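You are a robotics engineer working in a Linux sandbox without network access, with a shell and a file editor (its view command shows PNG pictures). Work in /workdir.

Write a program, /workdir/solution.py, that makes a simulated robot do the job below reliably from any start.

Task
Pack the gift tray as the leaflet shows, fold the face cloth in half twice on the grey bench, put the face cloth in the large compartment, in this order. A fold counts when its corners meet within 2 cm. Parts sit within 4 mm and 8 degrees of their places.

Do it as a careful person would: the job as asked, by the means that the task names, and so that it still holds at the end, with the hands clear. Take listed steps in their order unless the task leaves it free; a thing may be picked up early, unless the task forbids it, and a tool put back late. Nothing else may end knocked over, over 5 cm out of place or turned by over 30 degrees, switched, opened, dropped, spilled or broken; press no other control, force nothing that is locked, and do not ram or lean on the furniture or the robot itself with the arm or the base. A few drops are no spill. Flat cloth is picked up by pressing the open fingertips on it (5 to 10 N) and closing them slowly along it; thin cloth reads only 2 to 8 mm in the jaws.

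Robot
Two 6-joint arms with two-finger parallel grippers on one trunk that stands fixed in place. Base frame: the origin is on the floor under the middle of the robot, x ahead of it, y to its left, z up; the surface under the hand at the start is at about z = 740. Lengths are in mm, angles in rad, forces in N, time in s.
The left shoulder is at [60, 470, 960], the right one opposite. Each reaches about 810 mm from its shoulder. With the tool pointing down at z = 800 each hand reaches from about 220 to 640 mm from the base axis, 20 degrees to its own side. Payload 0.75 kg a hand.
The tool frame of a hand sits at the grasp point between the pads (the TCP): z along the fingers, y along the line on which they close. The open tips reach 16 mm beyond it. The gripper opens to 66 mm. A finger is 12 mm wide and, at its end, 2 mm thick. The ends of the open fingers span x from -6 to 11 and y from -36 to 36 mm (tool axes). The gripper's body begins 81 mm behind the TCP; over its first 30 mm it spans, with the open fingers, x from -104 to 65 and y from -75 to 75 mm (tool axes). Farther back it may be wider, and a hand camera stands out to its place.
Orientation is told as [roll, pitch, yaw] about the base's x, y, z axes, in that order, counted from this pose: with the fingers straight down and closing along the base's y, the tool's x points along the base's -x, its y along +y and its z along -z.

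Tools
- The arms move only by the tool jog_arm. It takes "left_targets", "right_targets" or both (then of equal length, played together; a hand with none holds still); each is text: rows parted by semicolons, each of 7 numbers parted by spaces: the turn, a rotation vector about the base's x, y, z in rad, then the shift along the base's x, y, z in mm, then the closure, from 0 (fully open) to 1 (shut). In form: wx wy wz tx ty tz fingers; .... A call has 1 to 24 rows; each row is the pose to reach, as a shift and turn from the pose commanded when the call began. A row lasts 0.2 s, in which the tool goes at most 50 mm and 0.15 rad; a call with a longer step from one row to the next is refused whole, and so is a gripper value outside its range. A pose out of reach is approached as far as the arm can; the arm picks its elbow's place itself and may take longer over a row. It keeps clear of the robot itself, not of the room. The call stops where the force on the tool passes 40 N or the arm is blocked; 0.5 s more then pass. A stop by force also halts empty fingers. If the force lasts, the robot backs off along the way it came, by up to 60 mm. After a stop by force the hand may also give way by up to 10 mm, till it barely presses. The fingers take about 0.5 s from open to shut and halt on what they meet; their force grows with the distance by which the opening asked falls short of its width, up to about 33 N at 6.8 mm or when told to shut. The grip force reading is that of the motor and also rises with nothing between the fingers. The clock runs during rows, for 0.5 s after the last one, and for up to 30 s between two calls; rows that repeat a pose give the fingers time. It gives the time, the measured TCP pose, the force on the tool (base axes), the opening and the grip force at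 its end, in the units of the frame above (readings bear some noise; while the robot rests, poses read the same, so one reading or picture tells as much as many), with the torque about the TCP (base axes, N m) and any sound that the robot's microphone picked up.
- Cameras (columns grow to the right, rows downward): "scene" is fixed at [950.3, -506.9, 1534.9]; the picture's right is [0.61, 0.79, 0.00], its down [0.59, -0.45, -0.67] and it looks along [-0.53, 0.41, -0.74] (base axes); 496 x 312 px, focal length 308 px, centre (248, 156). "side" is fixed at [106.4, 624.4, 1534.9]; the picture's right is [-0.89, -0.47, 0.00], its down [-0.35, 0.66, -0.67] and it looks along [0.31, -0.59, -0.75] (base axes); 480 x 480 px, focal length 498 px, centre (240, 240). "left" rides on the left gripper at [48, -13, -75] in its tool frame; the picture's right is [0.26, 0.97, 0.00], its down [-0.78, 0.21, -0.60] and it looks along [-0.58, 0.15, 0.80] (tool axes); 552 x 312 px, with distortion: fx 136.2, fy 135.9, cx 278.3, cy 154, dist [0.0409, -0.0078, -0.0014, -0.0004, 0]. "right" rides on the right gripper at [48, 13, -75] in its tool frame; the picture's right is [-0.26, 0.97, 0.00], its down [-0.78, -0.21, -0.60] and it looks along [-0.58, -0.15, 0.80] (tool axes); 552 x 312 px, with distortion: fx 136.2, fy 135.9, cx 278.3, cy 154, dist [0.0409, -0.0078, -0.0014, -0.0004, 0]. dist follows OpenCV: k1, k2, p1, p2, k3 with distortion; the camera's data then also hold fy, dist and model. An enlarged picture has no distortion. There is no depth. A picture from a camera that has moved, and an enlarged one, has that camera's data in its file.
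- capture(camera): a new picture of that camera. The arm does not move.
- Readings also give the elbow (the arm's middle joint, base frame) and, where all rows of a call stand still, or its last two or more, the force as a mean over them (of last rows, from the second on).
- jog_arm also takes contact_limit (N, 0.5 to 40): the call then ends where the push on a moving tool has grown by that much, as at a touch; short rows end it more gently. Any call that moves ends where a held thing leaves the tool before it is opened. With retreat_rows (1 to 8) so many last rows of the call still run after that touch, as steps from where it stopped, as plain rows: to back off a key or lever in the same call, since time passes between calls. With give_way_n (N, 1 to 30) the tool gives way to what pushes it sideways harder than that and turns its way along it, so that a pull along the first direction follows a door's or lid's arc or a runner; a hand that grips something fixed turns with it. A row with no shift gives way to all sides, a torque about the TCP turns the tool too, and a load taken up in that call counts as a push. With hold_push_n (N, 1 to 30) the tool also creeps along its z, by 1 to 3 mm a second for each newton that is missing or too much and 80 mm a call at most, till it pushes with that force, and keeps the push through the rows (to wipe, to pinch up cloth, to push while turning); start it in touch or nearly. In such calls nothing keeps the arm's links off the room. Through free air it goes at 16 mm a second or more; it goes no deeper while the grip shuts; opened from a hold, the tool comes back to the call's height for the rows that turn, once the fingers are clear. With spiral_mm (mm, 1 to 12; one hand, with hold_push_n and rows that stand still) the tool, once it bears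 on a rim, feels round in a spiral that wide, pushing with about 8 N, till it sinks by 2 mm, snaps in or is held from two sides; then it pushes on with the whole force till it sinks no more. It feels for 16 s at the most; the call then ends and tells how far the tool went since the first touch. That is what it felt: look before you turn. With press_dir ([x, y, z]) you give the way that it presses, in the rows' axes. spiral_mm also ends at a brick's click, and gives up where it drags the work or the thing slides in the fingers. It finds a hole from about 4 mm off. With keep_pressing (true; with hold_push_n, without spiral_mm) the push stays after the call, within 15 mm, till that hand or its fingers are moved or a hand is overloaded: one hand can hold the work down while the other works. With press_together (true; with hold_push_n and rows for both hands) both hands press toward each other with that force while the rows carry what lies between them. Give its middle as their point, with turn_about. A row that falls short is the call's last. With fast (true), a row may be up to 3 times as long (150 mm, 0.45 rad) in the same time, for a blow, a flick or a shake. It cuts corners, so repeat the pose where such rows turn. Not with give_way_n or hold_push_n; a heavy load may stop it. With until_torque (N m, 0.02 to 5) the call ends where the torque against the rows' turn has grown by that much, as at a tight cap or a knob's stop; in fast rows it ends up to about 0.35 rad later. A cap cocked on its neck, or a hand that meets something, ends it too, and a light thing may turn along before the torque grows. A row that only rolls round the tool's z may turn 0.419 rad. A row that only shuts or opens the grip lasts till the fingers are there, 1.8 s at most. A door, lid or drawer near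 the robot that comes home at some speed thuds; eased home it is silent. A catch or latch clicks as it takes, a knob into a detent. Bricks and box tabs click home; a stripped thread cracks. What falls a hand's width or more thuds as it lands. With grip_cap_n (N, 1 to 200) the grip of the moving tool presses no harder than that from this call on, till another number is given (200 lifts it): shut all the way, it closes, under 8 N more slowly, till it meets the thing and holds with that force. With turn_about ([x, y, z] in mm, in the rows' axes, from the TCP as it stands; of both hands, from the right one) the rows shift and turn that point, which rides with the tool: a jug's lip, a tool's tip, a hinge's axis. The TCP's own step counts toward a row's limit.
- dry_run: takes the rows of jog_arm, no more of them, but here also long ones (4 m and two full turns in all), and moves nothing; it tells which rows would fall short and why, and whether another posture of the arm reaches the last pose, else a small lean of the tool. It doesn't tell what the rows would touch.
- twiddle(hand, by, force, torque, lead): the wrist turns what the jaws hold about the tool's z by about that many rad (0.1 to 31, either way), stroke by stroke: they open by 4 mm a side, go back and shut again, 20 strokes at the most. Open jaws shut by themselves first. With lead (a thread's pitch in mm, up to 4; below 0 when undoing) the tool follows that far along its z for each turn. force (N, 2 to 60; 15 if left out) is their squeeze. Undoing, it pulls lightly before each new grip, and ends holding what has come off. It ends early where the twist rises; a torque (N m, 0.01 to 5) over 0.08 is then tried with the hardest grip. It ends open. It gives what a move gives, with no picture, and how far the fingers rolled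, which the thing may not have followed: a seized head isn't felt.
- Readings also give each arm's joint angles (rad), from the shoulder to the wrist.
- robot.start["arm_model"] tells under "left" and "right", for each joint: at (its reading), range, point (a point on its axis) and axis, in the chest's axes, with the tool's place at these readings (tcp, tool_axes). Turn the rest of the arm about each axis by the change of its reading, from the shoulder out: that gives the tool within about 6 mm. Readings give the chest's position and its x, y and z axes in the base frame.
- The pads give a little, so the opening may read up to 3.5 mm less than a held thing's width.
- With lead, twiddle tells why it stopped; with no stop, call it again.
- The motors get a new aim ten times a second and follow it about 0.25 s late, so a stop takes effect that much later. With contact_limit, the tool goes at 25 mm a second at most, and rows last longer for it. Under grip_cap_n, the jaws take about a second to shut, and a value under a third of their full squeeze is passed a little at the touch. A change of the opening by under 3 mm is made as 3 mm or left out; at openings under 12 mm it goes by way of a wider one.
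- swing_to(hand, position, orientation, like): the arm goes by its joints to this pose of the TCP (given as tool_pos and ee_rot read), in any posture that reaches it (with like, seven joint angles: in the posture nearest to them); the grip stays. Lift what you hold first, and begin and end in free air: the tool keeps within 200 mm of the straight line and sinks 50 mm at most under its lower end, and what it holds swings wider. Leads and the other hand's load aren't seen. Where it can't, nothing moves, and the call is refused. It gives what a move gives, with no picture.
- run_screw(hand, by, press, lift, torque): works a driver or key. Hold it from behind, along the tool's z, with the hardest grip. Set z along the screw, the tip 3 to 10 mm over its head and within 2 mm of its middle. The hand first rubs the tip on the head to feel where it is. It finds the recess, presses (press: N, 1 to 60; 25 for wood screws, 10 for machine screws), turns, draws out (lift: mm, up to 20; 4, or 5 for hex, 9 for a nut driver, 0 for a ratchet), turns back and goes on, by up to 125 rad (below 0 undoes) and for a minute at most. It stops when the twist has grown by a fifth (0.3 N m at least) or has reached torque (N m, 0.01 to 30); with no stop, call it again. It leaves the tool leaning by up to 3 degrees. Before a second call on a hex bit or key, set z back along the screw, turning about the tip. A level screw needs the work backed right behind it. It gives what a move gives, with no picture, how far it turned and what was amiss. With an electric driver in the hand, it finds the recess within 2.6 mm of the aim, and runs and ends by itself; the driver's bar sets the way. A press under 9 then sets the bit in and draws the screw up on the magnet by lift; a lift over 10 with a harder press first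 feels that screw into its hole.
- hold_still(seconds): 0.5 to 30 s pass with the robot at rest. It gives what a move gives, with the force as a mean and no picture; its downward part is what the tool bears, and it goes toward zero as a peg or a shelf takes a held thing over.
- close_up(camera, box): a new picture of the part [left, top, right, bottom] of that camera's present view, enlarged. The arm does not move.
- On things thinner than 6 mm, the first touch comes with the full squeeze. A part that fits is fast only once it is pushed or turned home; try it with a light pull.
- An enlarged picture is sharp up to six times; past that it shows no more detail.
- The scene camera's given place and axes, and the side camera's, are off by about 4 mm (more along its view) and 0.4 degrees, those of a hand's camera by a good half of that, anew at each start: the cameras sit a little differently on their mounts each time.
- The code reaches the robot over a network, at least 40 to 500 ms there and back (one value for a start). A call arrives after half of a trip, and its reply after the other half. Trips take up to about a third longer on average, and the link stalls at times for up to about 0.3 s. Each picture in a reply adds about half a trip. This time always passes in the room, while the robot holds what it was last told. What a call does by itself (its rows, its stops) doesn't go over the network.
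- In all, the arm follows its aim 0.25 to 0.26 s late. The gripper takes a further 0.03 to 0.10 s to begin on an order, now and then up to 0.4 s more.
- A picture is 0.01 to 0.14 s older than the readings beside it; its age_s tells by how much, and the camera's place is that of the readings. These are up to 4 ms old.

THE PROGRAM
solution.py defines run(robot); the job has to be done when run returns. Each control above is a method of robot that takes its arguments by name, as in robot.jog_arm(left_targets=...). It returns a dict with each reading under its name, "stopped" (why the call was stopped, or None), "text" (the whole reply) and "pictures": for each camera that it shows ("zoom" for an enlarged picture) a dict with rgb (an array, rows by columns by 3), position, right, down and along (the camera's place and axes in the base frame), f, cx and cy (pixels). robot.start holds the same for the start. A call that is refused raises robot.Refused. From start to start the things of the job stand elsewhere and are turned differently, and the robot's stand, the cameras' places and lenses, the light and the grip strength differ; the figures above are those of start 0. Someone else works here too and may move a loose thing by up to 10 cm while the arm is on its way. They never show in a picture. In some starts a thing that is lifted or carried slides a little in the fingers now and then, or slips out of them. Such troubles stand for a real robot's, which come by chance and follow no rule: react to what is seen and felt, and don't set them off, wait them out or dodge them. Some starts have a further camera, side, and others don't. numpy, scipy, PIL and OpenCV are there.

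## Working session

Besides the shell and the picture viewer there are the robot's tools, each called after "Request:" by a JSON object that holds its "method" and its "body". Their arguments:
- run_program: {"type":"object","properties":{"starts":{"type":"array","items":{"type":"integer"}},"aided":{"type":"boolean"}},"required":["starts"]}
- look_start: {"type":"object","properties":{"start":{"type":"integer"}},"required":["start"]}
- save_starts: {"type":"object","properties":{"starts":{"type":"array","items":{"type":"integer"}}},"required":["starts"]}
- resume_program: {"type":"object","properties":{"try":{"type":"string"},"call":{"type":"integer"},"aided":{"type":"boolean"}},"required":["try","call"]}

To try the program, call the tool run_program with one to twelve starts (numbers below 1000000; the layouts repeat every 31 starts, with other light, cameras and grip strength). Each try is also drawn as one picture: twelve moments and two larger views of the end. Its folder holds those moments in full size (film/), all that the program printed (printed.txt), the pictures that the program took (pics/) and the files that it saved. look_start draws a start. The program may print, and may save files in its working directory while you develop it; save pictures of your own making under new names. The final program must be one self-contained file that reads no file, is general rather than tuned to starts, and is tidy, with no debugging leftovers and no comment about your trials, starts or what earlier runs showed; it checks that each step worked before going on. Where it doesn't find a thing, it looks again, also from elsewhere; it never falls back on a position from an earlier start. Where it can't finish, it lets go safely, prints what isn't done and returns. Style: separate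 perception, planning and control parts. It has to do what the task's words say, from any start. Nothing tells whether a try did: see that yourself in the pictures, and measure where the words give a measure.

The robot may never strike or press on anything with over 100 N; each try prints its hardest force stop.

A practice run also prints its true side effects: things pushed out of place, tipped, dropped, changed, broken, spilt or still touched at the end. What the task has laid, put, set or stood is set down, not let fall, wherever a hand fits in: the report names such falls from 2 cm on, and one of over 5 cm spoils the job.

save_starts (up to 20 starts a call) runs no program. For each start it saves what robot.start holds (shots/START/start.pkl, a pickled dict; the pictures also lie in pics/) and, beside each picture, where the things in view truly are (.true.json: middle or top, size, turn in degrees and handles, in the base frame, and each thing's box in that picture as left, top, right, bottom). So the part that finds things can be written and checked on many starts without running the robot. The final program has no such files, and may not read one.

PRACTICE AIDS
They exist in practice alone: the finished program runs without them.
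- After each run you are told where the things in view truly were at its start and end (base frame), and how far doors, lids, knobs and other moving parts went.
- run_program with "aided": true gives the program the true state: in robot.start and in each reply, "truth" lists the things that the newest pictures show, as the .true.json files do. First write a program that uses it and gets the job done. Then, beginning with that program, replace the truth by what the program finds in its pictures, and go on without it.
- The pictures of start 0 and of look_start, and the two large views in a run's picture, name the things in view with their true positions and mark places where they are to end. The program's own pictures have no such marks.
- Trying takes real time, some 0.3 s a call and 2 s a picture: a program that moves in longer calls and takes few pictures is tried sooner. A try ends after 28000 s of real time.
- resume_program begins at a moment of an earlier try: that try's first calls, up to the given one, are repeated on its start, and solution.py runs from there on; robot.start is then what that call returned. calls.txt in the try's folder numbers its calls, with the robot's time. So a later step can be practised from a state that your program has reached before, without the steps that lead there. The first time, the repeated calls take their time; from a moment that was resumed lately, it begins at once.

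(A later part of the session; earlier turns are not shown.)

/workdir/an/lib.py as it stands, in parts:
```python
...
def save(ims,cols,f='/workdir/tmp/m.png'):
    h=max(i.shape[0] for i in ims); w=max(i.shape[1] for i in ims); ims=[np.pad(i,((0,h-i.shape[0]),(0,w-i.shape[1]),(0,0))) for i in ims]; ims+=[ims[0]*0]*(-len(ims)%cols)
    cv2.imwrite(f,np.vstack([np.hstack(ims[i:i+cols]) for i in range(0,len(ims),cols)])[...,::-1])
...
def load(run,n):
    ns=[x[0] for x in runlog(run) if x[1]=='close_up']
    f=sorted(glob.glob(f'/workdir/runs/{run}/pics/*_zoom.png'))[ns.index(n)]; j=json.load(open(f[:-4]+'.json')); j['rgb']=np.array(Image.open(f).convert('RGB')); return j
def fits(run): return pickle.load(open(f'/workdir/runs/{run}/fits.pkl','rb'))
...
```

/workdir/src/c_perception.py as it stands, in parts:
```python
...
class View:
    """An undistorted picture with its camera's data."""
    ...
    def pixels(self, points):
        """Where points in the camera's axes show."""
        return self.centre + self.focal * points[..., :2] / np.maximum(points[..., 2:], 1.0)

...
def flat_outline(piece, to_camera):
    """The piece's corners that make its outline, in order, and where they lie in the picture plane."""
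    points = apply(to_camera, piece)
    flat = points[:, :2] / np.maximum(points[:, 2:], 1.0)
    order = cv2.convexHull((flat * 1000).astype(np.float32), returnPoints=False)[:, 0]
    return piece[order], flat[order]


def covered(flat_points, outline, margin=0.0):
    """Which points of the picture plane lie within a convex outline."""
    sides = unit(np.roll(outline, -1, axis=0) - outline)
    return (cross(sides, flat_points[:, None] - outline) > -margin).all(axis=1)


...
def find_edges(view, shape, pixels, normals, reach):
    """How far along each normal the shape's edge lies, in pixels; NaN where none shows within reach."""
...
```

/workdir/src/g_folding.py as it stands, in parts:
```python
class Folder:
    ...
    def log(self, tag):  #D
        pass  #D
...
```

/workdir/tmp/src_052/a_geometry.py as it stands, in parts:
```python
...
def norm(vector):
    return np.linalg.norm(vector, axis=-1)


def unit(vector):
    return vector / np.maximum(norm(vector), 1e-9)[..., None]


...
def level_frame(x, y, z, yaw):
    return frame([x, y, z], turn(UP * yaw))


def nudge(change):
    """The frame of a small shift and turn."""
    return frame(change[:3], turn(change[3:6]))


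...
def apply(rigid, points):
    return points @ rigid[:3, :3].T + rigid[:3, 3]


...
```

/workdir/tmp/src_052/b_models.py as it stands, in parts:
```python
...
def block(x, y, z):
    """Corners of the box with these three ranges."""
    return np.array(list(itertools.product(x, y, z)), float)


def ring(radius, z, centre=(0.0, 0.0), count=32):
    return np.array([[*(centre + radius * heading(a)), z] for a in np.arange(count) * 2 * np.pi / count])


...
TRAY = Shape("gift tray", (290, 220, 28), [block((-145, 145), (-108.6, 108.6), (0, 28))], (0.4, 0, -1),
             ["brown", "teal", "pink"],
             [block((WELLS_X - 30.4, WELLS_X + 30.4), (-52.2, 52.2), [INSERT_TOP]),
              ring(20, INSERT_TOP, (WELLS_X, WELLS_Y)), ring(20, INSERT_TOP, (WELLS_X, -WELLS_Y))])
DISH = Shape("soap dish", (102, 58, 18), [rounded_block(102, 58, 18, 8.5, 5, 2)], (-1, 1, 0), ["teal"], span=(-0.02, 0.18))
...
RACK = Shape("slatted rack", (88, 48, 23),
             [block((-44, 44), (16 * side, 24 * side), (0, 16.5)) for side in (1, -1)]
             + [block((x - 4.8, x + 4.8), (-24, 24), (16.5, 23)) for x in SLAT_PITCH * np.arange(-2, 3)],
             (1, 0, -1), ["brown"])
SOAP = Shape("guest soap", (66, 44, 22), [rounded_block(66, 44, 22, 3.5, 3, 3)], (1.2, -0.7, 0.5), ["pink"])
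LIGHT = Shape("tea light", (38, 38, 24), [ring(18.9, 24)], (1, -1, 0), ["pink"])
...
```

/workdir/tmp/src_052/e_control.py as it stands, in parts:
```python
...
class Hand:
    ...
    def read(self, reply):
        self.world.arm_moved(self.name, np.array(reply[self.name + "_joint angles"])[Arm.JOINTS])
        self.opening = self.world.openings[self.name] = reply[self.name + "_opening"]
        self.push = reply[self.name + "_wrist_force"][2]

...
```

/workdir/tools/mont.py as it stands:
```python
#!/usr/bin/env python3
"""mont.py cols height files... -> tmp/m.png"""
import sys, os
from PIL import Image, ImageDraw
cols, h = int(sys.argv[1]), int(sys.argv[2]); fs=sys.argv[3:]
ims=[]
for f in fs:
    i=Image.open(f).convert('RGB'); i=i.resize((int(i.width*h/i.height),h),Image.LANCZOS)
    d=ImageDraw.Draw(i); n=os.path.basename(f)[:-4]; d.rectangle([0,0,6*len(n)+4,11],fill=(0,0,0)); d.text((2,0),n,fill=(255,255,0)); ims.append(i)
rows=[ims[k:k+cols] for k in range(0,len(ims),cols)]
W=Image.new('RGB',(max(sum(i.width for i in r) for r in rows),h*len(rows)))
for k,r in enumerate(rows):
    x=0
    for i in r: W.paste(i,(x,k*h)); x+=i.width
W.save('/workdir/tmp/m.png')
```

Request:
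{"method": "run_program", "body": {"starts": [9,21,19,10,25,30,22,24,26,27,28,29], "aided": true}}

```text
start 9: the program ran to its end; ended at 539 s after 415 calls; force stops 0; side effects: none; picture: runs/053_start9/film.png
truly, at the start (base frame, mm): soap dish middle [407.0, 22.0, 749.0], turned -84.0 degrees; slatted rack middle [389.0, 317.0, 751.0], turned -159.0 degrees; guest soap middle [448.0, 138.0, 751.0], turned 48.0 degrees; tea light middle [479.0, 419.0, 752.0], turned -105.0 degrees; tea light middle [522.0, 243.0, 752.0], turned 82.0 degrees; face cloth middle [490.0, -44.0, 761.0], its own corners [[516.0, 13.0, 743.0], [415.0, -31.0, 743.0], [496.0, -185.0, 743.0], [597.0, 5.0, 744.0]], 37% lying open; grey bench top [682.0, -52.0, 740.0], turned -90.0 degrees; large compartment top [527.0, -352.0, 744.0], turned -90.0 degrees; gift tray middle [477.0, -352.0, 754.0], turned -90.0 degrees
truly, at the end (base frame, mm): soap dish middle [438.0, -347.0, 759.0], turned -83.0 degrees; slatted rack middle [389.0, 317.0, 751.0], turned -159.0 degrees; guest soap middle [448.0, 138.0, 751.0], turned 48.0 degrees; tea light middle [479.0, 419.0, 752.0], turned -105.0 degrees; tea light middle [522.0, 243.0, 752.0], turned 82.0 degrees; face cloth middle [529.0, -241.0, 759.0], its own corners [[396.0, -290.0, 771.0], [459.0, -341.0, 747.0], [613.0, -215.0, 743.0], [518.0, -83.0, 744.0]], 55% lying open; grey bench top [682.0, -52.0, 740.0], turned -90.0 degrees; large compartment top [588.0, -330.0, 744.0], turned -86.0 degrees; gift tray middle [538.0, -334.0, 754.0], turned -86.0 degrees

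start 21: the program ran to its end; ended at 1245 s after 801 calls; force stops 0; side effects: none; picture: runs/053_start21/film.png
truly, at the start (base frame, mm): soap dish middle [291.0, 317.0, 749.0], turned 97.0 degrees; slatted rack middle [424.0, 365.0, 751.0], turned -14.0 degrees; guest soap middle [508.0, 270.0, 751.0], turned -166.0 degrees; tea light middle [290.0, 114.0, 752.0], turned -175.0 degrees; tea light middle [362.0, 540.0, 752.0], turned 62.0 degrees; face cloth middle [446.0, 37.0, 762.0], its own corners [[481.0, 110.0, 743.0], [399.0, 52.0, 743.0], [407.0, -98.0, 743.0], [548.0, 76.0, 745.0]], 32% lying open; grey bench top [632.0, -2.0, 740.0], turned -90.0 degrees; large compartment top [477.0, -302.0, 744.0], turned -90.0 degrees; gift tray middle [427.0, -302.0, 754.0], turned -90.0 degrees
truly, at the end (base frame, mm): soap dish middle [311.0, -309.0, 753.0], turned 86.0 degrees; slatted rack middle [310.0, -311.0, 759.0], turned -94.0 degrees; guest soap middle [311.0, -309.0, 782.0], turned 86.0 degrees; tea light middle [308.0, -389.0, 756.0], turned -3.0 degrees; tea light middle [316.0, -227.0, 756.0], turned 80.0 degrees; face cloth middle [446.0, 37.0, 762.0], its own corners [[481.0, 110.0, 743.0], [399.0, 52.0, 743.0], [407.0, -98.0, 743.0], [548.0, 76.0, 745.0]], 32% lying open; grey bench top [632.0, -2.0, 740.0], turned -90.0 degrees; large compartment top [455.0, -316.0, 744.0], turned -93.0 degrees; gift tray middle [405.0, -313.0, 754.0], turned -93.0 degrees

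start 19: the program ran to its end; ended at 663 s after 488 calls; force stops 0; side effects: none; picture: runs/053_start19/film.png
truly, at the start (base frame, mm): soap dish middle [316.0, 34.0, 749.0], turned -151.0 degrees; slatted rack middle [325.0, 321.0, 751.0], turned -46.0 degrees; guest soap middle [489.0, 91.0, 751.0], turned -90.0 degrees; tea light middle [367.0, 130.0, 752.0], turned -31.0 degrees; tea light middle [471.0, 227.0, 752.0], turned -129.0 degrees; face cloth middle [503.0, -129.0, 761.0], its own corners [[527.0, -54.0, 744.0], [449.0, -121.0, 743.0], [481.0, -269.0, 743.0], [602.0, -74.0, 745.0]], 34% lying open; grey bench top [632.0, -102.0, 740.0], turned -90.0 degrees; large compartment top [477.0, -402.0, 744.0], turned -90.0 degrees; gift tray middle [427.0, -402.0, 754.0], turned -90.0 degrees
truly, at the end (base frame, mm): soap dish middle [324.0, -405.0, 753.0], turned -91.0 degrees; slatted rack middle [324.0, -404.0, 759.0], turned -92.0 degrees; guest soap middle [325.0, -404.0, 782.0], turned -91.0 degrees; tea light middle [322.0, -486.0, 756.0], turned 23.0 degrees; tea light middle [325.0, -326.0, 756.0], turned -155.0 degrees; face cloth middle [503.0, -129.0, 761.0], its own corners [[527.0, -54.0, 744.0], [449.0, -121.0, 743.0], [481.0, -269.0, 743.0], [602.0, -74.0, 745.0]], 34% lying open; grey bench top [632.0, -102.0, 740.0], turned -90.0 degrees; large compartment top [468.0, -408.0, 744.0], turned -91.0 degrees; gift tray middle [418.0, -407.0, 754.0], turned -91.0 degrees

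start 10: the program ran to its end; ended at 818 s after 711 calls; force stops 0; side effects: none; picture: runs/053_start10/film.png
truly, at the start (base frame, mm): soap dish middle [321.0, 80.0, 749.0], turned -39.0 degrees; slatted rack middle [342.0, 378.0, 751.0], turned 63.0 degrees; guest soap middle [438.0, 294.0, 751.0], turned -176.0 degrees; tea light middle [539.0, 431.0, 752.0], turned 85.0 degrees; tea light middle [344.0, 278.0, 752.0], turned 116.0 degrees; face cloth middle [441.0, -60.0, 762.0], its own corners [[445.0, 18.0, 748.0], [388.0, -65.0, 743.0], [463.0, -201.0, 743.0], [512.0, 20.0, 744.0]], 33% lying open; grey bench top [632.0, -52.0, 740.0], turned -90.0 degrees; large compartment top [477.0, -352.0, 744.0], turned -90.0 degrees; gift tray middle [427.0, -352.0, 754.0], turned -90.0 degrees
truly, at the end (base frame, mm): soap dish middle [318.0, -371.0, 753.0], turned -91.0 degrees; slatted rack middle [318.0, -372.0, 759.0], turned -92.0 degrees; guest soap middle [318.0, -373.0, 782.0], turned 89.0 degrees; tea light middle [320.0, -290.0, 756.0], turned 162.0 degrees; tea light middle [316.0, -450.0, 756.0], turned -163.0 degrees; face cloth middle [441.0, -60.0, 762.0], its own corners [[445.0, 18.0, 748.0], [388.0, -65.0, 743.0], [463.0, -201.0, 743.0], [512.0, 20.0, 744.0]], 33% lying open; grey bench top [632.0, -52.0, 740.0], turned -90.0 degrees; large compartment top [462.0, -373.0, 744.0], turned -91.0 degrees; gift tray middle [412.0, -372.0, 754.0], turned -91.0 degrees

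start 25: the program ran to its end; ended at 581 s after 369 calls; force stops 0; side effects: none; picture: runs/053_start25/film.png
truly, at the start (base frame, mm): soap dish middle [311.0, 480.0, 749.0], turned -169.0 degrees; slatted rack middle [440.0, 468.0, 751.0], turned -159.0 degrees; guest soap middle [295.0, 333.0, 751.0], turned 45.0 degrees; tea light middle [329.0, 180.0, 752.0], turned 113.0 degrees; tea light middle [525.0, 267.0, 752.0], turned 110.0 degrees; face cloth middle [406.0, 72.0, 762.0], its own corners [[447.0, 137.0, 744.0], [359.0, 91.0, 743.0], [370.0, -66.0, 743.0], [507.0, 110.0, 744.0]], 33% lying open; grey bench top [632.0, 48.0, 740.0], turned -90.0 degrees; large compartment top [477.0, -252.0, 744.0], turned -90.0 degrees; gift tray middle [427.0, -252.0, 754.0], turned -90.0 degrees
truly, at the end (base frame, mm): soap dish middle [335.0, -256.0, 753.0], turned 90.0 degrees; slatted rack middle [334.0, -257.0, 759.0], turned 90.0 degrees; guest soap middle [333.0, -259.0, 782.0], turned -90.0 degrees; tea light middle [334.0, -338.0, 756.0], turned 81.0 degrees; tea light middle [335.0, -177.0, 756.0], turned 110.0 degrees; face cloth middle [406.0, 72.0, 762.0], its own corners [[447.0, 137.0, 744.0], [359.0, 91.0, 743.0], [370.0, -66.0, 743.0], [507.0, 110.0, 744.0]], 33% lying open; grey bench top [632.0, 48.0, 740.0], turned -90.0 degrees; large compartment top [478.0, -257.0, 744.0], turned -90.0 degrees; gift tray middle [428.0, -257.0, 754.0], turned -90.0 degrees

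start 30: the program ran to its end; ended at 538 s after 333 calls; force stops 0; side effects: none; picture: runs/053_start30/film.png
truly, at the start (base frame, mm): soap dish middle [367.0, 389.0, 749.0], turned -85.0 degrees; slatted rack middle [408.0, 211.0, 751.0], turned 93.0 degrees; guest soap middle [325.0, 74.0, 751.0], turned 112.0 degrees; tea light middle [513.0, 113.0, 752.0], turned -150.0 degrees; tea light middle [562.0, 316.0, 752.0], turned -9.0 degrees; face cloth middle [537.0, -23.0, 762.0], its own corners [[566.0, 43.0, 745.0], [483.0, -14.0, 743.0], [516.0, -162.0, 743.0], [630.0, 30.0, 744.0]], 33% lying open; grey bench top [682.0, -52.0, 740.0], turned -90.0 degrees; large compartment top [527.0, -352.0, 744.0], turned -90.0 degrees; gift tray middle [477.0, -352.0, 754.0], turned -90.0 degrees
truly, at the end (base frame, mm): soap dish middle [373.0, -356.0, 753.0], turned -94.0 degrees; slatted rack middle [374.0, -356.0, 759.0], turned 86.0 degrees; guest soap middle [372.0, -359.0, 782.0], turned 86.0 degrees; tea light middle [367.0, -435.0, 756.0], turned -3.0 degrees; tea light middle [562.0, 316.0, 752.0], turned -9.0 degrees; face cloth middle [537.0, -23.0, 762.0], its own corners [[566.0, 43.0, 745.0], [483.0, -14.0, 743.0], [516.0, -162.0, 743.0], [630.0, 30.0, 744.0]], 33% lying open; grey bench top [682.0, -52.0, 740.0], turned -90.0 degrees; large compartment top [515.0, -364.0, 744.0], turned -93.0 degrees; gift tray middle [465.0, -361.0, 754.0], turned -93.0 degrees

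start 22: the program ran to its end; ended at 528 s after 353 calls; force stops 0; side effects: none; picture: runs/053_start22/film.png
truly, at the start (base frame, mm): soap dish middle [571.0, 346.0, 749.0], turned -11.0 degrees; slatted rack middle [412.0, 249.0, 751.0], turned -47.0 degrees; guest soap middle [560.0, 172.0, 751.0], turned -84.0 degrees; tea light middle [282.0, 209.0, 752.0], turned 53.0 degrees; tea light middle [315.0, 94.0, 752.0], turned 150.0 degrees; face cloth middle [431.0, -80.0, 761.0], its own corners [[456.0, -9.0, 748.0], [376.0, -70.0, 743.0], [413.0, -221.0, 743.0], [528.0, -25.0, 744.0]], 34% lying open; grey bench top [632.0, -102.0, 740.0], turned -90.0 degrees; large compartment top [477.0, -402.0, 744.0], turned -90.0 degrees; gift tray middle [427.0, -402.0, 754.0], turned -90.0 degrees
truly, at the end (base frame, mm): soap dish middle [329.0, -403.0, 753.0], turned -92.0 degrees; slatted rack middle [328.0, -403.0, 759.0], turned -93.0 degrees; guest soap middle [328.0, -403.0, 782.0], turned -93.0 degrees; tea light middle [282.0, 209.0, 752.0], turned 53.0 degrees; tea light middle [325.0, -482.0, 756.0], turned 177.0 degrees; face cloth middle [431.0, -80.0, 761.0], its own corners [[456.0, -9.0, 748.0], [376.0, -70.0, 743.0], [413.0, -221.0, 743.0], [528.0, -25.0, 744.0]], 33% lying open; grey bench top [632.0, -102.0, 740.0], turned -90.0 degrees; large compartment top [471.0, -408.0, 744.0], turned -92.0 degrees; gift tray middle [421.0, -406.0, 754.0], turned -92.0 degrees

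start 24: the program ran to its end; ended at 1080 s after 729 calls; force stops 0; side effects: none; picture: runs/053_start24/film.png
truly, at the start (base frame, mm): soap dish middle [332.0, 270.0, 749.0], turned -180.0 degrees; slatted rack middle [511.0, 99.0, 751.0], turned -20.0 degrees; guest soap middle [307.0, 91.0, 751.0], turned 99.0 degrees; tea light middle [328.0, 181.0, 752.0], turned -75.0 degrees; tea light middle [505.0, 355.0, 752.0], turned -115.0 degrees; face cloth middle [469.0, -65.0, 763.0], its own corners [[468.0, 13.0, 744.0], [421.0, -78.0, 743.0], [516.0, -197.0, 743.0], [531.0, 23.0, 744.0]], 32% lying open; grey bench top [632.0, -52.0, 740.0], turned -90.0 degrees; large compartment top [477.0, -352.0, 744.0], turned -90.0 degrees; gift tray middle [427.0, -352.0, 754.0], turned -90.0 degrees
truly, at the end (base frame, mm): soap dish middle [326.0, -356.0, 753.0], turned 90.0 degrees; slatted rack middle [327.0, -355.0, 759.0], turned -90.0 degrees; guest soap middle [328.0, -358.0, 782.0], turned 90.0 degrees; tea light middle [327.0, -438.0, 756.0], turned 16.0 degrees; tea light middle [328.0, -278.0, 756.0], turned 62.0 degrees; face cloth middle [469.0, -65.0, 763.0], its own corners [[468.0, 13.0, 744.0], [421.0, -78.0, 743.0], [516.0, -197.0, 743.0], [531.0, 23.0, 744.0]], 32% lying open; grey bench top [632.0, -52.0, 740.0], turned -90.0 degrees; large compartment top [471.0, -357.0, 744.0], turned -90.0 degrees; gift tray middle [421.0, -357.0, 754.0], turned -90.0 degrees

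start 26: the program ran to its end; ended at 710 s after 538 calls; force stops 0; side effects: none; picture: runs/053_start26/film.png
truly, at the start (base frame, mm): soap dish middle [535.0, 165.0, 749.0], turned 137.0 degrees; slatted rack middle [426.0, 453.0, 751.0], turned 89.0 degrees; guest soap middle [383.0, 191.0, 751.0], turned 51.0 degrees; tea light middle [456.0, 271.0, 752.0], turned -164.0 degrees; tea light middle [420.0, 341.0, 752.0], turned 137.0 degrees; face cloth middle [546.0, -63.0, 760.0], its own corners [[571.0, 9.0, 745.0], [491.0, -48.0, 743.0], [515.0, -203.0, 743.0], [636.0, -7.0, 743.0]], 34% lying open; grey bench top [632.0, -52.0, 740.0], turned -90.0 degrees; large compartment top [477.0, -352.0, 744.0], turned -90.0 degrees; gift tray middle [427.0, -352.0, 754.0], turned -90.0 degrees
truly, at the end (base frame, mm): soap dish middle [325.0, -371.0, 753.0], turned 87.0 degrees; slatted rack middle [324.0, -371.0, 759.0], turned 87.0 degrees; guest soap middle [325.0, -371.0, 782.0], turned -93.0 degrees; tea light middle [321.0, -451.0, 756.0], turned -18.0 degrees; tea light middle [331.0, -292.0, 756.0], turned -172.0 degrees; face cloth middle [546.0, -63.0, 760.0], its own corners [[571.0, 9.0, 745.0], [491.0, -48.0, 743.0], [515.0, -203.0, 743.0], [636.0, -7.0, 743.0]], 34% lying open; grey bench top [632.0, -52.0, 740.0], turned -90.0 degrees; large compartment top [469.0, -379.0, 744.0], turned -93.0 degrees; gift tray middle [419.0, -376.0, 754.0], turned -93.0 degrees

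start 27: the program ran to its end; ended at 663 s after 529 calls; force stops 0; side effects: none; picture: runs/053_start27/film.png
truly, at the start (base frame, mm): soap dish middle [413.0, 120.0, 749.0], turned 68.0 degrees; slatted rack middle [420.0, 350.0, 751.0], turned 131.0 degrees; guest soap middle [547.0, 195.0, 751.0], turned -79.0 degrees; tea light middle [348.0, 220.0, 752.0], turned 133.0 degrees; tea light middle [649.0, 284.0, 752.0], turned -42.0 degrees; face cloth middle [559.0, -83.0, 762.0], its own corners [[569.0, -2.0, 746.0], [509.0, -86.0, 743.0], [570.0, -224.0, 743.0], [649.0, -17.0, 744.0]], 33% lying open; grey bench top [682.0, -102.0, 740.0], turned -90.0 degrees; large compartment top [527.0, -402.0, 744.0], turned -90.0 degrees; gift tray middle [477.0, -402.0, 754.0], turned -90.0 degrees
truly, at the end (base frame, mm): soap dish middle [372.0, -405.0, 753.0], turned 89.0 degrees; slatted rack middle [374.0, -405.0, 759.0], turned 88.0 degrees; guest soap middle [372.0, -404.0, 782.0], turned -91.0 degrees; tea light middle [371.0, -483.0, 756.0], turned 133.0 degrees; tea light middle [374.0, -324.0, 756.0], turned -74.0 degrees; face cloth middle [559.0, -83.0, 762.0], its own corners [[569.0, -2.0, 746.0], [509.0, -86.0, 743.0], [570.0, -224.0, 743.0], [649.0, -17.0, 744.0]], 33% lying open; grey bench top [682.0, -102.0, 740.0], turned -90.0 degrees; large compartment top [517.0, -406.0, 744.0], turned -91.0 degrees; gift tray middle [467.0, -405.0, 754.0], turned -91.0 degrees

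start 28: the program ran to its end; ended at 394 s after 309 calls; force stops 0; side effects: none; picture: runs/053_start28/film.png
truly, at the start (base frame, mm): soap dish middle [350.0, 416.0, 749.0], turned -36.0 degrees; slatted rack middle [595.0, 252.0, 751.0], turned 94.0 degrees; guest soap middle [621.0, 146.0, 751.0], turned 174.0 degrees; tea light middle [572.0, 433.0, 752.0], turned 105.0 degrees; tea light middle [495.0, 340.0, 752.0], turned -143.0 degrees; face cloth middle [459.0, -34.0, 762.0], its own corners [[485.0, 39.0, 745.0], [405.0, -25.0, 743.0], [437.0, -174.0, 743.0], [555.0, 20.0, 744.0]], 33% lying open; grey bench top [682.0, -52.0, 740.0], turned -90.0 degrees; large compartment top [527.0, -352.0, 744.0], turned -90.0 degrees; gift tray middle [477.0, -352.0, 754.0], turned -90.0 degrees
truly, at the end (base frame, mm): soap dish middle [380.0, -352.0, 753.0], turned -90.0 degrees; slatted rack middle [381.0, -353.0, 759.0], turned 90.0 degrees; guest soap middle [380.0, -353.0, 782.0], turned 90.0 degrees; tea light middle [379.0, -272.0, 756.0], turned 44.0 degrees; tea light middle [381.0, -433.0, 756.0], turned 159.0 degrees; face cloth middle [459.0, -34.0, 762.0], its own corners [[485.0, 39.0, 745.0], [405.0, -25.0, 743.0], [437.0, -174.0, 743.0], [555.0, 20.0, 744.0]], 33% lying open; grey bench top [682.0, -52.0, 740.0], turned -90.0 degrees; large compartment top [524.0, -350.0, 744.0], turned -89.0 degrees; gift tray middle [474.0, -350.0, 754.0], turned -89.0 degrees

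start 29: the program ran to its end; ended at 599 s after 406 calls; force stops 0; side effects: none; picture: runs/053_start29/film.png
truly, at the start (base frame, mm): soap dish middle [429.0, 263.0, 749.0], turned -88.0 degrees; slatted rack middle [488.0, 420.0, 751.0], turned 103.0 degrees; guest soap middle [501.0, 71.0, 751.0], turned 35.0 degrees; tea light middle [310.0, 187.0, 752.0], turned 70.0 degrees; tea light middle [532.0, 263.0, 752.0], turned -94.0 degrees; face cloth middle [491.0, -111.0, 761.0], its own corners [[506.0, -35.0, 747.0], [435.0, -110.0, 743.0], [487.0, -253.0, 743.0], [569.0, -44.0, 746.0]], 34% lying open; grey bench top [632.0, -102.0, 740.0], turned -90.0 degrees; large compartment top [477.0, -402.0, 744.0], turned -90.0 degrees; gift tray middle [427.0, -402.0, 754.0], turned -90.0 degrees; gift leaflet middle [720.0, -220.0, 873.0], turned -85.0 degrees
truly, at the end (base frame, mm): soap dish middle [329.0, -406.0, 753.0], turned -91.0 degrees; slatted rack middle [327.0, -407.0, 759.0], turned 89.0 degrees; guest soap middle [329.0, -408.0, 782.0], turned 89.0 degrees; tea light middle [326.0, -487.0, 756.0], turned 65.0 degrees; tea light middle [532.0, 263.0, 752.0], turned -94.0 degrees; face cloth middle [491.0, -111.0, 761.0], its own corners [[506.0, -35.0, 747.0], [435.0, -110.0, 743.0], [487.0, -253.0, 743.0], [569.0, -44.0, 746.0]], 34% lying open; grey bench top [632.0, -102.0, 740.0], turned -90.0 degrees; large compartment top [472.0, -410.0, 744.0], turned -91.0 degrees; gift tray middle [422.0, -409.0, 754.0], turned -91.0 degrees
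```

```bash
cd /workdir && cat > an/rise.py <<'E'
import re,sys,pickle,numpy as np
for run in sys.argv[1:]:
    L=open('runs/%s/out.txt'%run).read().split('\n'); log={n:r for n,_,_,r in pickle.load(open('runs/%s/log.pkl'%run,'rb'))}; n=0; out=[]
    for l in L:
        m=re.match(r"   fit n(\d+)",l)
        if m: n=int(m[1])
        m=re.match(r"seated (.*?) \[(.*?)\] (\S+) rises \[(.*?)\]",l)
        if m:
            t=[x for x in log[n].get('truth') or [] if x['name']==m[1]]
            nom={'soap dish':753,'slatted rack':759,'guest soap':782,'tea light':756}[m[1]]
            t=[x['centre'][2]-nom for x in t if x['centre'][1]<-150]
            r=np.array(m[4].split(),float); s=np.array(m[2].split(),float)
            out.append('%s%d(%.1f,%.1f)r%s%s'%(m[1].split()[1][0],n,*s,'%.1f'%r[0] if 'light' in m[1] else '%.1f/%.1f'%tuple(r),'' if not t or max(t)<1 else '!%d'%max(t)))
    print(run[4:],*out[:int(__import__('os').environ.get('N',14))])
E
python3 an/rise.py 053_start{10,21,24,30,28,29}; grep -h "seated tea" runs/053_start29/out.txt | head -4 | cut -c1-200
```

```text
start10 d52(-2.6,-0.4)r4.0/1.9!3 d73(-0.2,-1.3)r0.9/0.2 r127(-0.5,-1.4)r0.8/1.1 s175(-1.5,-2.8)r2.1/2.0 s199(-1.8,-1.9)r1.9/1.8 s225(-0.9,-2.2)r2.1/2.0 l282(-1.5,0.1)r3.0 l312(-2.2,0.6)r2.8 l336(-1.8,-0.1)r2.7 l370(-0.5,1.5)r2.7 l394(-1.7,0.5)r2.6 l443(-1.2,-0.2)r2.3 l465(-0.7,-0.3)r2.7 l492(-1.6,-0.3)r2.7
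start21 d89(-1.8,-0.7)r-1.0/-0.7 r144(0.3,1.2)r1.2/1.6 r175(-2.3,0.1)r1.1/1.3 s232(-1.7,-4.8)r2.2/1.3 s258(-4.5,-4.4)r1.9/1.3 s282(-4.5,-2.9)r1.8/1.1 s306(-5.4,-3.8)r1.6/1.1 s323(-2.2,-2.5)r2.1/1.8 s345(-2.4,1.1)r2.0/1.6 l382(-2.4,0.0)r4.1 l404(-2.2,1.4)r3.6 l432(-1.1,-0.2)r3.5 l458(-1.7,0.3)r3.4 l484(-2.2,1.7)r3.0
start24 d69(0.0,1.6)r2.6/0.6 r123(-2.1,2.1)r1.3/1.4 r146(-0.8,2.1)r0.9/1.2 s175(-2.9,1.2)r1.9/1.8 s201(-0.3,0.7)r1.9/1.8 l244(-1.1,-0.2)r2.7 l266(-1.1,0.6)r3.0 l290(-1.2,0.2)r3.7 l316(-0.6,-0.4)r0.1 l361(-2.1,1.2)r2.7 l383(-0.8,1.4)r3.0 l409(-1.0,0.8)r2.8 l433(-1.5,0.1)r2.7 l457(-1.0,0.5)r2.8
start30 d75(0.9,-0.4)r1.8/0.0 r121(0.8,0.3)r1.3/1.6 s149(-0.6,-1.5)r1.9/1.9 l192(-2.3,0.1)r3.7 l214(-1.5,-0.2)r3.8 l236(-1.1,-0.0)r3.9 l258(-2.3,0.2)r4.0 l282(-1.9,0.9)r3.7 l306(-1.9,-0.2)r3.6 l332(-1.8,1.8)r3.3
start28 d83(-0.4,-0.0)r2.1/2.1 r134(-0.5,-0.8)r0.6/0.3 s187(-1.4,-0.3)r1.6/1.8 l237(-0.9,0.2)r-1.0 l293(-0.3,0.3)r-0.6 s299(-0.5,-0.7)r1.4/1.6 l303(-0.6,-0.1)r-0.6 l307(-0.1,0.4)r-0.8
start29 d73(0.3,-0.1)r1.6/0.6 r163(-2.0,0.1)r1.4/1.0 s192(-0.5,-1.4)r1.9/1.9 l239(-2.4,0.2)r4.2 l267(-1.8,-6.2)r3.9 l301(-1.4,0.6)r4.1 l327(-1.6,-0.1)r4.2 l355(-2.8,0.3)r4.4 l381(-1.8,-0.3)r4.2 l405(-2.0,-0.4)r4.1
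seated tea light [-2.39  0.22] -0.1 rises [4.22 4.22] raw [[-0.9, 0.1, -1.3, np.float64(0.02)], [-4.0, 0.1, -0.0, np.float64(0.01)]]
seated tea light [-1.77 -6.22] 0.1 rises [3.91 3.91] raw [[-0.3, -5.4, -1.5, np.float64(0.01)], [-3.4, -6.2, -0.3, np.float64(0.01)]]
seated tea light [-1.37  0.64] 0.1 rises [4.09 4.09] raw [[-0.4, 0.6, -1.2, np.float64(0.03)], [-2.7, 0.8, 0.2, np.float64(0.0)]]
seated tea light [-1.6  -0.05] 0.1 rises [4.22 4.22] raw [[-0.3, 0.1, -1.9, np.float64(0.02)], [-2.9, -0.0, 0.3, np.float64(0.0)]]
```

```bash
cd /workdir && python3 - <<'E'
from PIL import Image
import glob,pickle,numpy as np
ims=[]
for run,ns in(('29',(237,239)),('28',(235,237)),('24',(314,316))):
    F=pickle.load(open('runs/053_start%s/fits.pkl'%run,'rb'))
    for n in ns:
        f=sorted(glob.glob('runs/053_start%s/f%03d_*'%(run,n)))[-1]; im=Image.open(f)
        x=[x for x in F if x[0]==n][-1]; T=x[4][0][1]; p=T[:3,3]+24*T[:3,2]; u=2*(x[3]+x[2]*p[:2]/p[2]); r=2*x[2]*36/p[2]
        ims.append(im.crop((u[0]-r,u[1]-r,u[0]+r,u[1]+r)).resize((400,400),Image.BICUBIC))
M=Image.new('RGB',(1200,800))
for k,i in enumerate(ims): M.paste(i,(400*(k//2),400*(k%2)))
M.save('tmp/m.png')
E
```

```text
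(no output)
```

View /workdir/tmp/m.png

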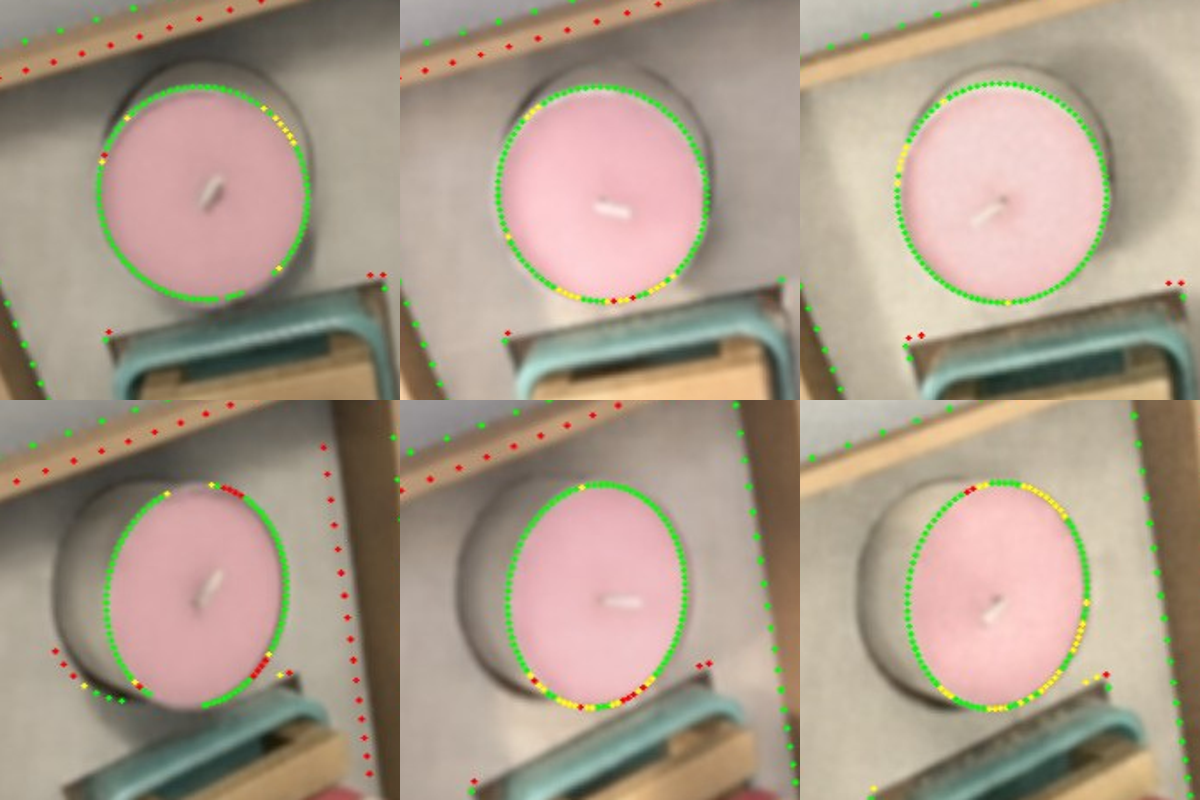

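```bash
cd /workdir && python3 tools/mont.py 2 400 $(ls runs/053_start29/f237_* | tail -1) $(ls runs/053_start29/f239_* | tail -1) $(ls runs/053_start24/f290_* | tail -1) $(ls runs/053_start24/f316_* | tail -1); grep -E "fit n(237|239) " runs/053_start29/out.txt; grep -E "fit n(288|290|314|316) " runs/053_start24/out.txt
```

```text
   fit n237 right ['light', ' tray'] q=[0.97 0.84] surprise 1 err [-0.4  0.4 -1.3] err [-0.  -1.8 -0. ]
   fit n239 right ['light', ' tray'] q=[0.87 0.69] surprise 6 err [-2.1  0.2 -0.1] err [ 1.3 -1.8 -0. ]
   fit n288 right ['light', ' tray'] q=[1.   0.97] surprise 1 err [ 3.  -1.2  0. ] err [ 2.7 -1.6 -0. ]
   fit n290 right ['light', ' tray'] q=[0.84 0.76] surprise 3 err [ 0.9 -1.2 -0.1] err [ 3.4 -1.8 -0. ]
   fit n314 right ['light', ' tray'] q=[1.   0.96] surprise 1 err [ 3.1 -0.5 -0.3] err [ 2.8 -0.9 -0. ]
   fit n316 right ['light', ' tray'] q=[0.98 0.78] surprise 2 err [ 2.1 -0.2 -1.5] err [ 2.7 -0.8 -0. ]
```

View /workdir/tmp/m.png

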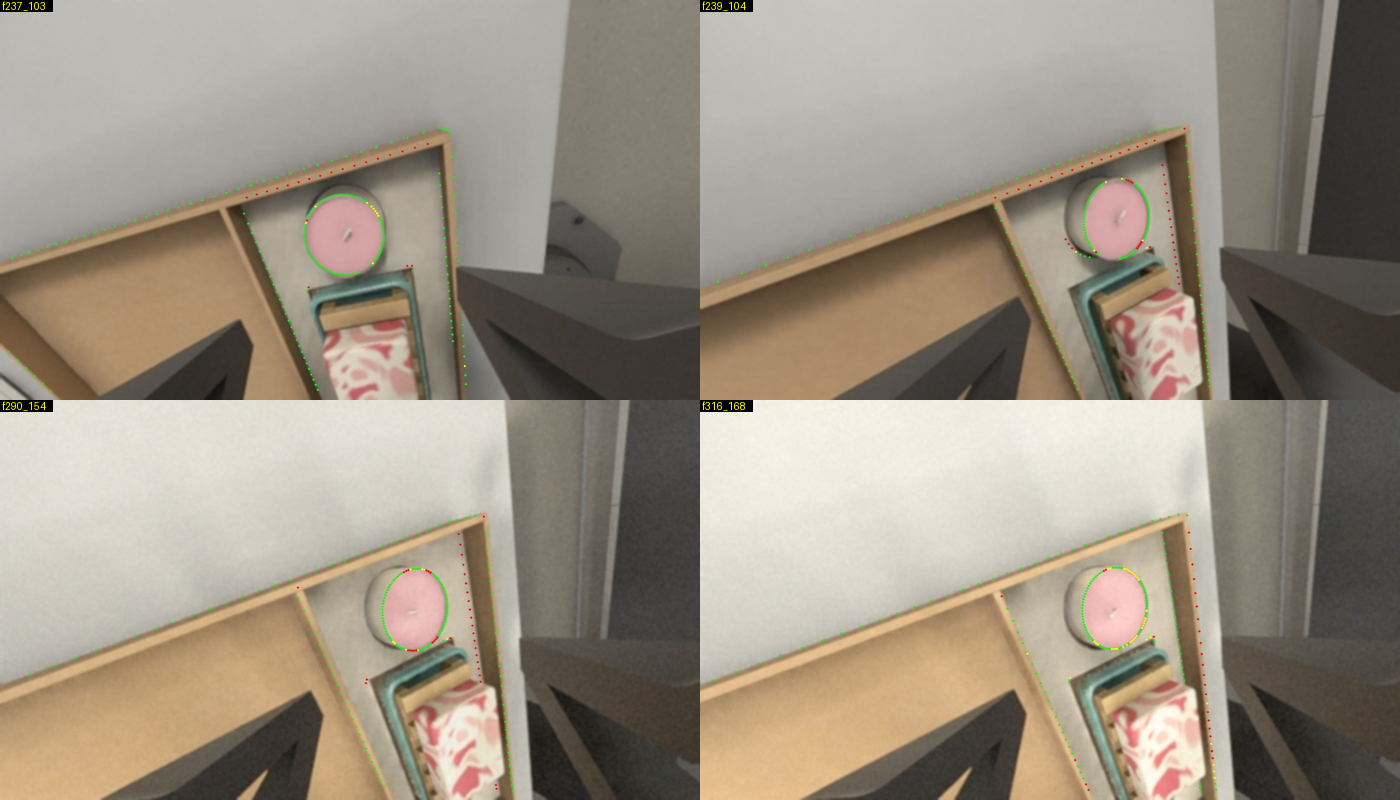

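```bash
cd /workdir && ls runs/053_start29/pics | head -4; python3 -c "
import json,glob
f=sorted(glob.glob('runs/053_start29/pics/*.json'))[5]; print(f,open(f).read()[:500])
import pickle
F=pickle.load(open('runs/053_start29/fits.pkl','rb')); print(len(F),sorted(set(x[0] for x in F))[:12])"; ls runs/053_start29/pics | wc -l; python3 - <<'E'
from PIL import Image
import glob
E
```

```text
000_left.json
000_left.png
000_right.json
000_right.png
runs/053_start29/pics/002_zoom.json {"position": [290.7, -92.3, 1111.1], "right": [0.2529, 0.9675, -0.0133], "down": [0.7814, -0.1961, 0.5924], "along": [0.5704, -0.1603, -0.8055], "f": 350.0, "cx": 266.3, "cy": 160.4, "age_s": 0.026}
187 [1, 2, 9, 11, 30, 32, 34, 40, 42, 47, 50, 52]
306
```

```bash
cd /workdir && cat > an/tray3.py <<'E'
import sys,glob,pickle,json,numpy as np
from PIL import Image
exec(''.join(open(f).read() for f in sorted(glob.glob('src/[abc]_*.py'))))
from scipy.optimize import least_squares
from scipy.sparse import lil_matrix
names='xn xf yo h xin xdiv yin zi cx cy r wx wy'.split()
p0=np.array([-145,145,108.6,28,-141.5,-44.5,107,11.4,30.4,52.2,20,-93.2,79.5])
def pieces(p):
    xn,xf,yo,h,xin,xdiv,yin,zi,cx,cy,r,wx,wy=p
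    return dict(out=block((xn,xf),(-yo,yo),(0,h)),floor=block((xin,xdiv),(-yin,yin),[zi]),brim=block((xin,xdiv),(-yin,yin),[h]),
      cut=block((wx-cx,wx+cx),(-cy,cy),[zi]),w1=ring(r,zi,(wx,wy)),w2=ring(r,zi,(wx,-wy)))
def samples(piece,T,sp):
    pts=apply(T,piece); flat=pts[:,:2]/np.maximum(pts[:,2:],1); o=cv2.convexHull((flat*1000).astype(np.float32),returnPoints=False)[:,0]; o2=np.roll(o,-1)
    L=np.maximum(norm(piece[o]-piece[o2]),1e-6); e=np.cumsum(L); a=np.arange(sp/2,e[-1],sp); s=np.searchsorted(e,a); w=(e[s]-a)/L[s]
    W=np.zeros((len(a),len(piece))); W[np.arange(len(a)),o[s]]=w; W[np.arange(len(a)),o2[s]]+=1-w
    t=unit(flat[o2]-flat[o])[s]; return W,t[:,::-1]*[1,-1]
V=[]; rng=np.random.default_rng(0)
for run in sorted(glob.glob('runs/053_*')):
    if run.endswith('t9'): continue
    F={x[0]:x for x in pickle.load(open(run+'/fits.pkl','rb')) if x[4][-1][0]=='gift tray' and x[6][-1]>.6}
    log={n:r for n,_,_,r in pickle.load(open(run+'/log.pkl','rb'))}
    ns=[n for n in F if not any(t[2] for t in F[n][4])]
    for n in sorted(set(ns[:4]+list(rng.choice(ns,7)))):
        pic=json.load(open('%s/pics/%03d_zoom.json'%(run,n))); pic['rgb']=np.array(Image.open('%s/pics/%03d_zoom.png'%(run,n)).convert('RGB'))
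        v=View('right',pic,None,66); T=F[n][4][-1][1]; tr=log[n]['truth']; scr=[]
        for x in tr:
            sh={s.name:s for s in(DISH,RACK,SOAP,LIGHT)}.get(x['name'])
            if sh and x['centre'][1]<-150:
                c=[y for y in tr if y['name']=='gift tray'][0]['centre']
                y=0 if sh is not LIGHT else 79.5*np.sign(x['centre'][1]-c[1])
                scr.append(flat_outline(sh.body,T@level_frame(-93.2,y,x['centre'][2]-740-sh.size[2]/2,np.pi/2))[1])
        V.append([v,T,scr])
print(len(V)); p=p0.copy()
for it,reach in enumerate((4,3,2,1.5)):
    obs=[]
    for v,T,scr in V:
        P=pieces(p); o=[]
        for k,win,sg,sp in(('out',None,1,7),('floor','brim',-1,5),('brim','floor',-1,5),('cut','brim',1,4),('w1','brim',1,4),('w2','brim',1,4)):
            W,nn=samples(P[k],T,sp); c=apply(T,W@P[k]); fl=c[:,:2]/np.maximum(c[:,2:],1); px=v.pixels(c)
            ok=(c[:,2]>15)&((px>6)&(px<np.array(v.robot.shape[::-1])-7)).all(1)
            if win: ok&=covered(fl,flat_outline(P[win],T)[1],-3/v.focal)
            for s in scr: ok&=~covered(fl,s,8/v.focal)
            if ok.sum()<2: continue
            off=find_edges(v,TRAY,px[ok],sg*nn[ok],np.clip(reach*v.focal/c[ok,2],2.5,45)); g=~np.isnan(off)
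            if g.sum(): o.append((k,W[ok][g],(px[ok]+off[:,None]*sg*nn[ok])[g],sg*nn[ok][g]))
        obs.append(o)
    def res(P,v,T,o): return np.concatenate([((v.pixels(apply(T,W@P[k]))-u)*nn).sum(1) for k,W,u,nn in o])
    for sub in range(5):
        H=np.diag([1/3**2]*len(p)); H[1,1]=H[3,3]=1e-3; H[0,0]=1e4; H[1,1]=1e4; g=-H@(p-p0); st=[]; R=[]
        for (v,T,_),o in zip(V,obs):
            r=res(pieces(p),v,T,o); A=np.array([(res(pieces(p+1e-3*e),v,T,o)-r)/1e-3 for e in np.eye(len(p))]).T
            P=pieces(p); B=np.array([(res(P,v,T@nudge(1e-5*e),o)-r)/1e-5 for e in np.eye(6)]).T
            w=1/(1+(r/(reach*(1.2 if sub<2 else .6)))**2)**2/4; Hb=B.T*w@B+np.diag([1/36]*3+[1/.03**2]*3); Hi=np.linalg.inv(Hb); C=A.T*w@B
            H+=A.T*w@A-C@Hi@C.T; g+=-A.T@(w*r)+C@Hi@(B.T@(w*r)); st.append((Hi,C,B.T@(w*r))); R.append(r)
        d=np.linalg.solve(H,g); p=p+d
        for x,(Hi,C,b) in zip(V,st): x[1]=x[1]@nudge(-Hi@(b+C.T@d))
    R=np.concatenate(R); print(' '.join('%s=%.2f'%x for x in zip(names,p)),'med %.2f in %.3f'%(np.median(abs(R)),(abs(R)<1.2).mean()))
print(np.sqrt(np.diag(np.linalg.inv(H))).round(2))
E
time python3 an/tray3.py
```

```text
Traceback (most recent call last):
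  File "/workdir/an/tray3.py", line 24, in <module>
    pic=json.load(open('%s/pics/%03d_zoom.json'%(run,n))); pic['rgb']=np.array(Image.open('%s/pics/%03d_zoom.png'%(run,n)).convert('RGB'))
                  ~~~~^^^^^^^^^^^^^^^^^^^^^^^^^^^^^^^^^^
FileNotFoundError: [Errno 2] No such file or directory: 'runs/053_start10/pics/009_zoom.json'

real	0m0.509s
user	0m0.600s
sys	0m0.066s
```

```bash
cd /workdir && python3 - <<'E'
s=open('an/tray3.py').read()
s=s.replace("    ns=[n for n","    num={n:k+1 for k,n in enumerate(n for n,nm,_,_ in pickle.load(open(run+'/log.pkl','rb')) if nm=='close_up')}\n    ns=[n for n")
s=s.replace("%(run,n))","%(run,num[n]))").replace("        v=View(","        assert abs(pic['f']-F[n][2])<.1\n        v=View(")
open('an/tray3.py','w').write(s)
E
time python3 an/tray3.py
```

```text
Traceback (most recent call last):
  File "/workdir/an/tray3.py", line 26, in <module>
    assert abs(pic['f']-F[n][2])<.1
           ^^^^^^^^^^^^^^^^^^^^^^^^
AssertionError

real	0m0.409s
user	0m0.574s
sys	0m0.040s
```

```bash
cd /workdir && ls runs/053_start10/pics | grep png | tr '\n' ' ' | cut -c1-400; python3 -c "
import pickle
print([n for n,nm,_,_ in pickle.load(open('runs/053_start10/log.pkl','rb')) if nm=='close_up'][:20])"; head -12 runs/053_start10/calls.txt | cut -c1-100
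```

```text
000_left.png 000_right.png 000_scene.png 000_side.png 001_zoom.png 002_zoom.png 005_zoom.png 008_zoom.png 010_zoom.png 013_zoom.png 017_zoom.png 019_zoom.png 022_zoom.png 023_zoom.png 026_zoom.png 028_zoom.png 030_zoom.png 033_zoom.png 035_zoom.png 042_zoom.png 045_zoom.png 047_zoom.png 049_zoom.png 052_zoom.png 054_zoom.png 060_zoom.png 062_zoom.png 064_zoom.png 067_zoom.png 074_zoom.png 076_zoom
[1, 2, 5, 7, 9, 11, 14, 16, 18, 19, 21, 23, 25, 27, 29, 35, 37, 39, 41, 43]
1 0.1 s close_up
2 0.2 s close_up
3 2.6 s jog_arm
4 4.7 s jog_arm
5 4.8 s close_up
6 7.4 s jog_arm
7 7.5 s close_up
8 10.5 s jog_arm
9 10.6 s close_up
10 14.8 s jog_arm
11 14.8 s close_up
12 19.2 s jog_arm
```

```bash
cd /workdir && python3 - <<'E'
s=open('an/tray3.py').read()
s=s.replace("num={n:k+1 for k,n","fs=sorted(int(f.split('/')[-1].split('_')[0]) for f in glob.glob(run+'/pics/*_zoom.png')); num={n:fs[k] for k,n").replace("if nm=='close_up')}","if nm=='close_up') if k<len(fs)}").replace("ns=[n for n in F if ","ns=[n for n in F if n in num and ")
open('an/tray3.py','w').write(s)
E
time python3 an/tray3.py
```

```text
103
xn=-145.00 xf=145.00 yo=108.42 h=22.49 xin=-142.06 xdiv=-44.68 yin=107.79 zi=6.37 cx=30.54 cy=52.54 r=20.14 wx=-93.42 wy=79.84 med 0.20 in 0.934
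xn=-145.00 xf=145.00 yo=108.34 h=21.35 xin=-141.92 xdiv=-44.85 yin=107.49 zi=5.56 cx=30.47 cy=52.39 r=20.12 wx=-93.42 wy=79.68 med 0.19 in 0.941
xn=-145.00 xf=145.00 yo=108.32 h=21.02 xin=-141.82 xdiv=-44.77 yin=107.50 zi=5.37 cx=30.49 cy=52.41 r=20.15 wx=-93.29 wy=79.70 med 0.17 in 0.947
xn=-145.00 xf=145.00 yo=108.27 h=21.01 xin=-141.76 xdiv=-44.80 yin=107.41 zi=5.51 cx=30.47 cy=52.37 r=20.14 wx=-93.26 wy=79.65 med 0.16 in 0.946
[0.01 0.01 0.13 0.58 0.07 0.15 0.16 0.59 0.08 0.11 0.05 0.09 0.14]
real	0m16.509s
user	0m16.401s
sys	0m0.244s
```

```bash
cd /workdir && python3 - <<'E'
from PIL import Image
import glob
a=Image.open(sorted(glob.glob('runs/053_start24/f316_*'))[-1]); b=Image.open(sorted(glob.glob('runs/053_start29/f237_*'))[-1]); c=Image.open(sorted(glob.glob('runs/053_start24/f314_*'))[-1]); print(a.size)
M=Image.new('RGB',(1500,600))
for k,(i,box) in enumerate(((a,(660,160,810,340)),(b,(590,180,740,360)),(a,(400,240,550,420)))): M.paste(i.crop(box).resize((500,600),Image.BICUBIC),(500*k,0))
M.save('tmp/m.png')
E
```

```text
(1104, 630)
```

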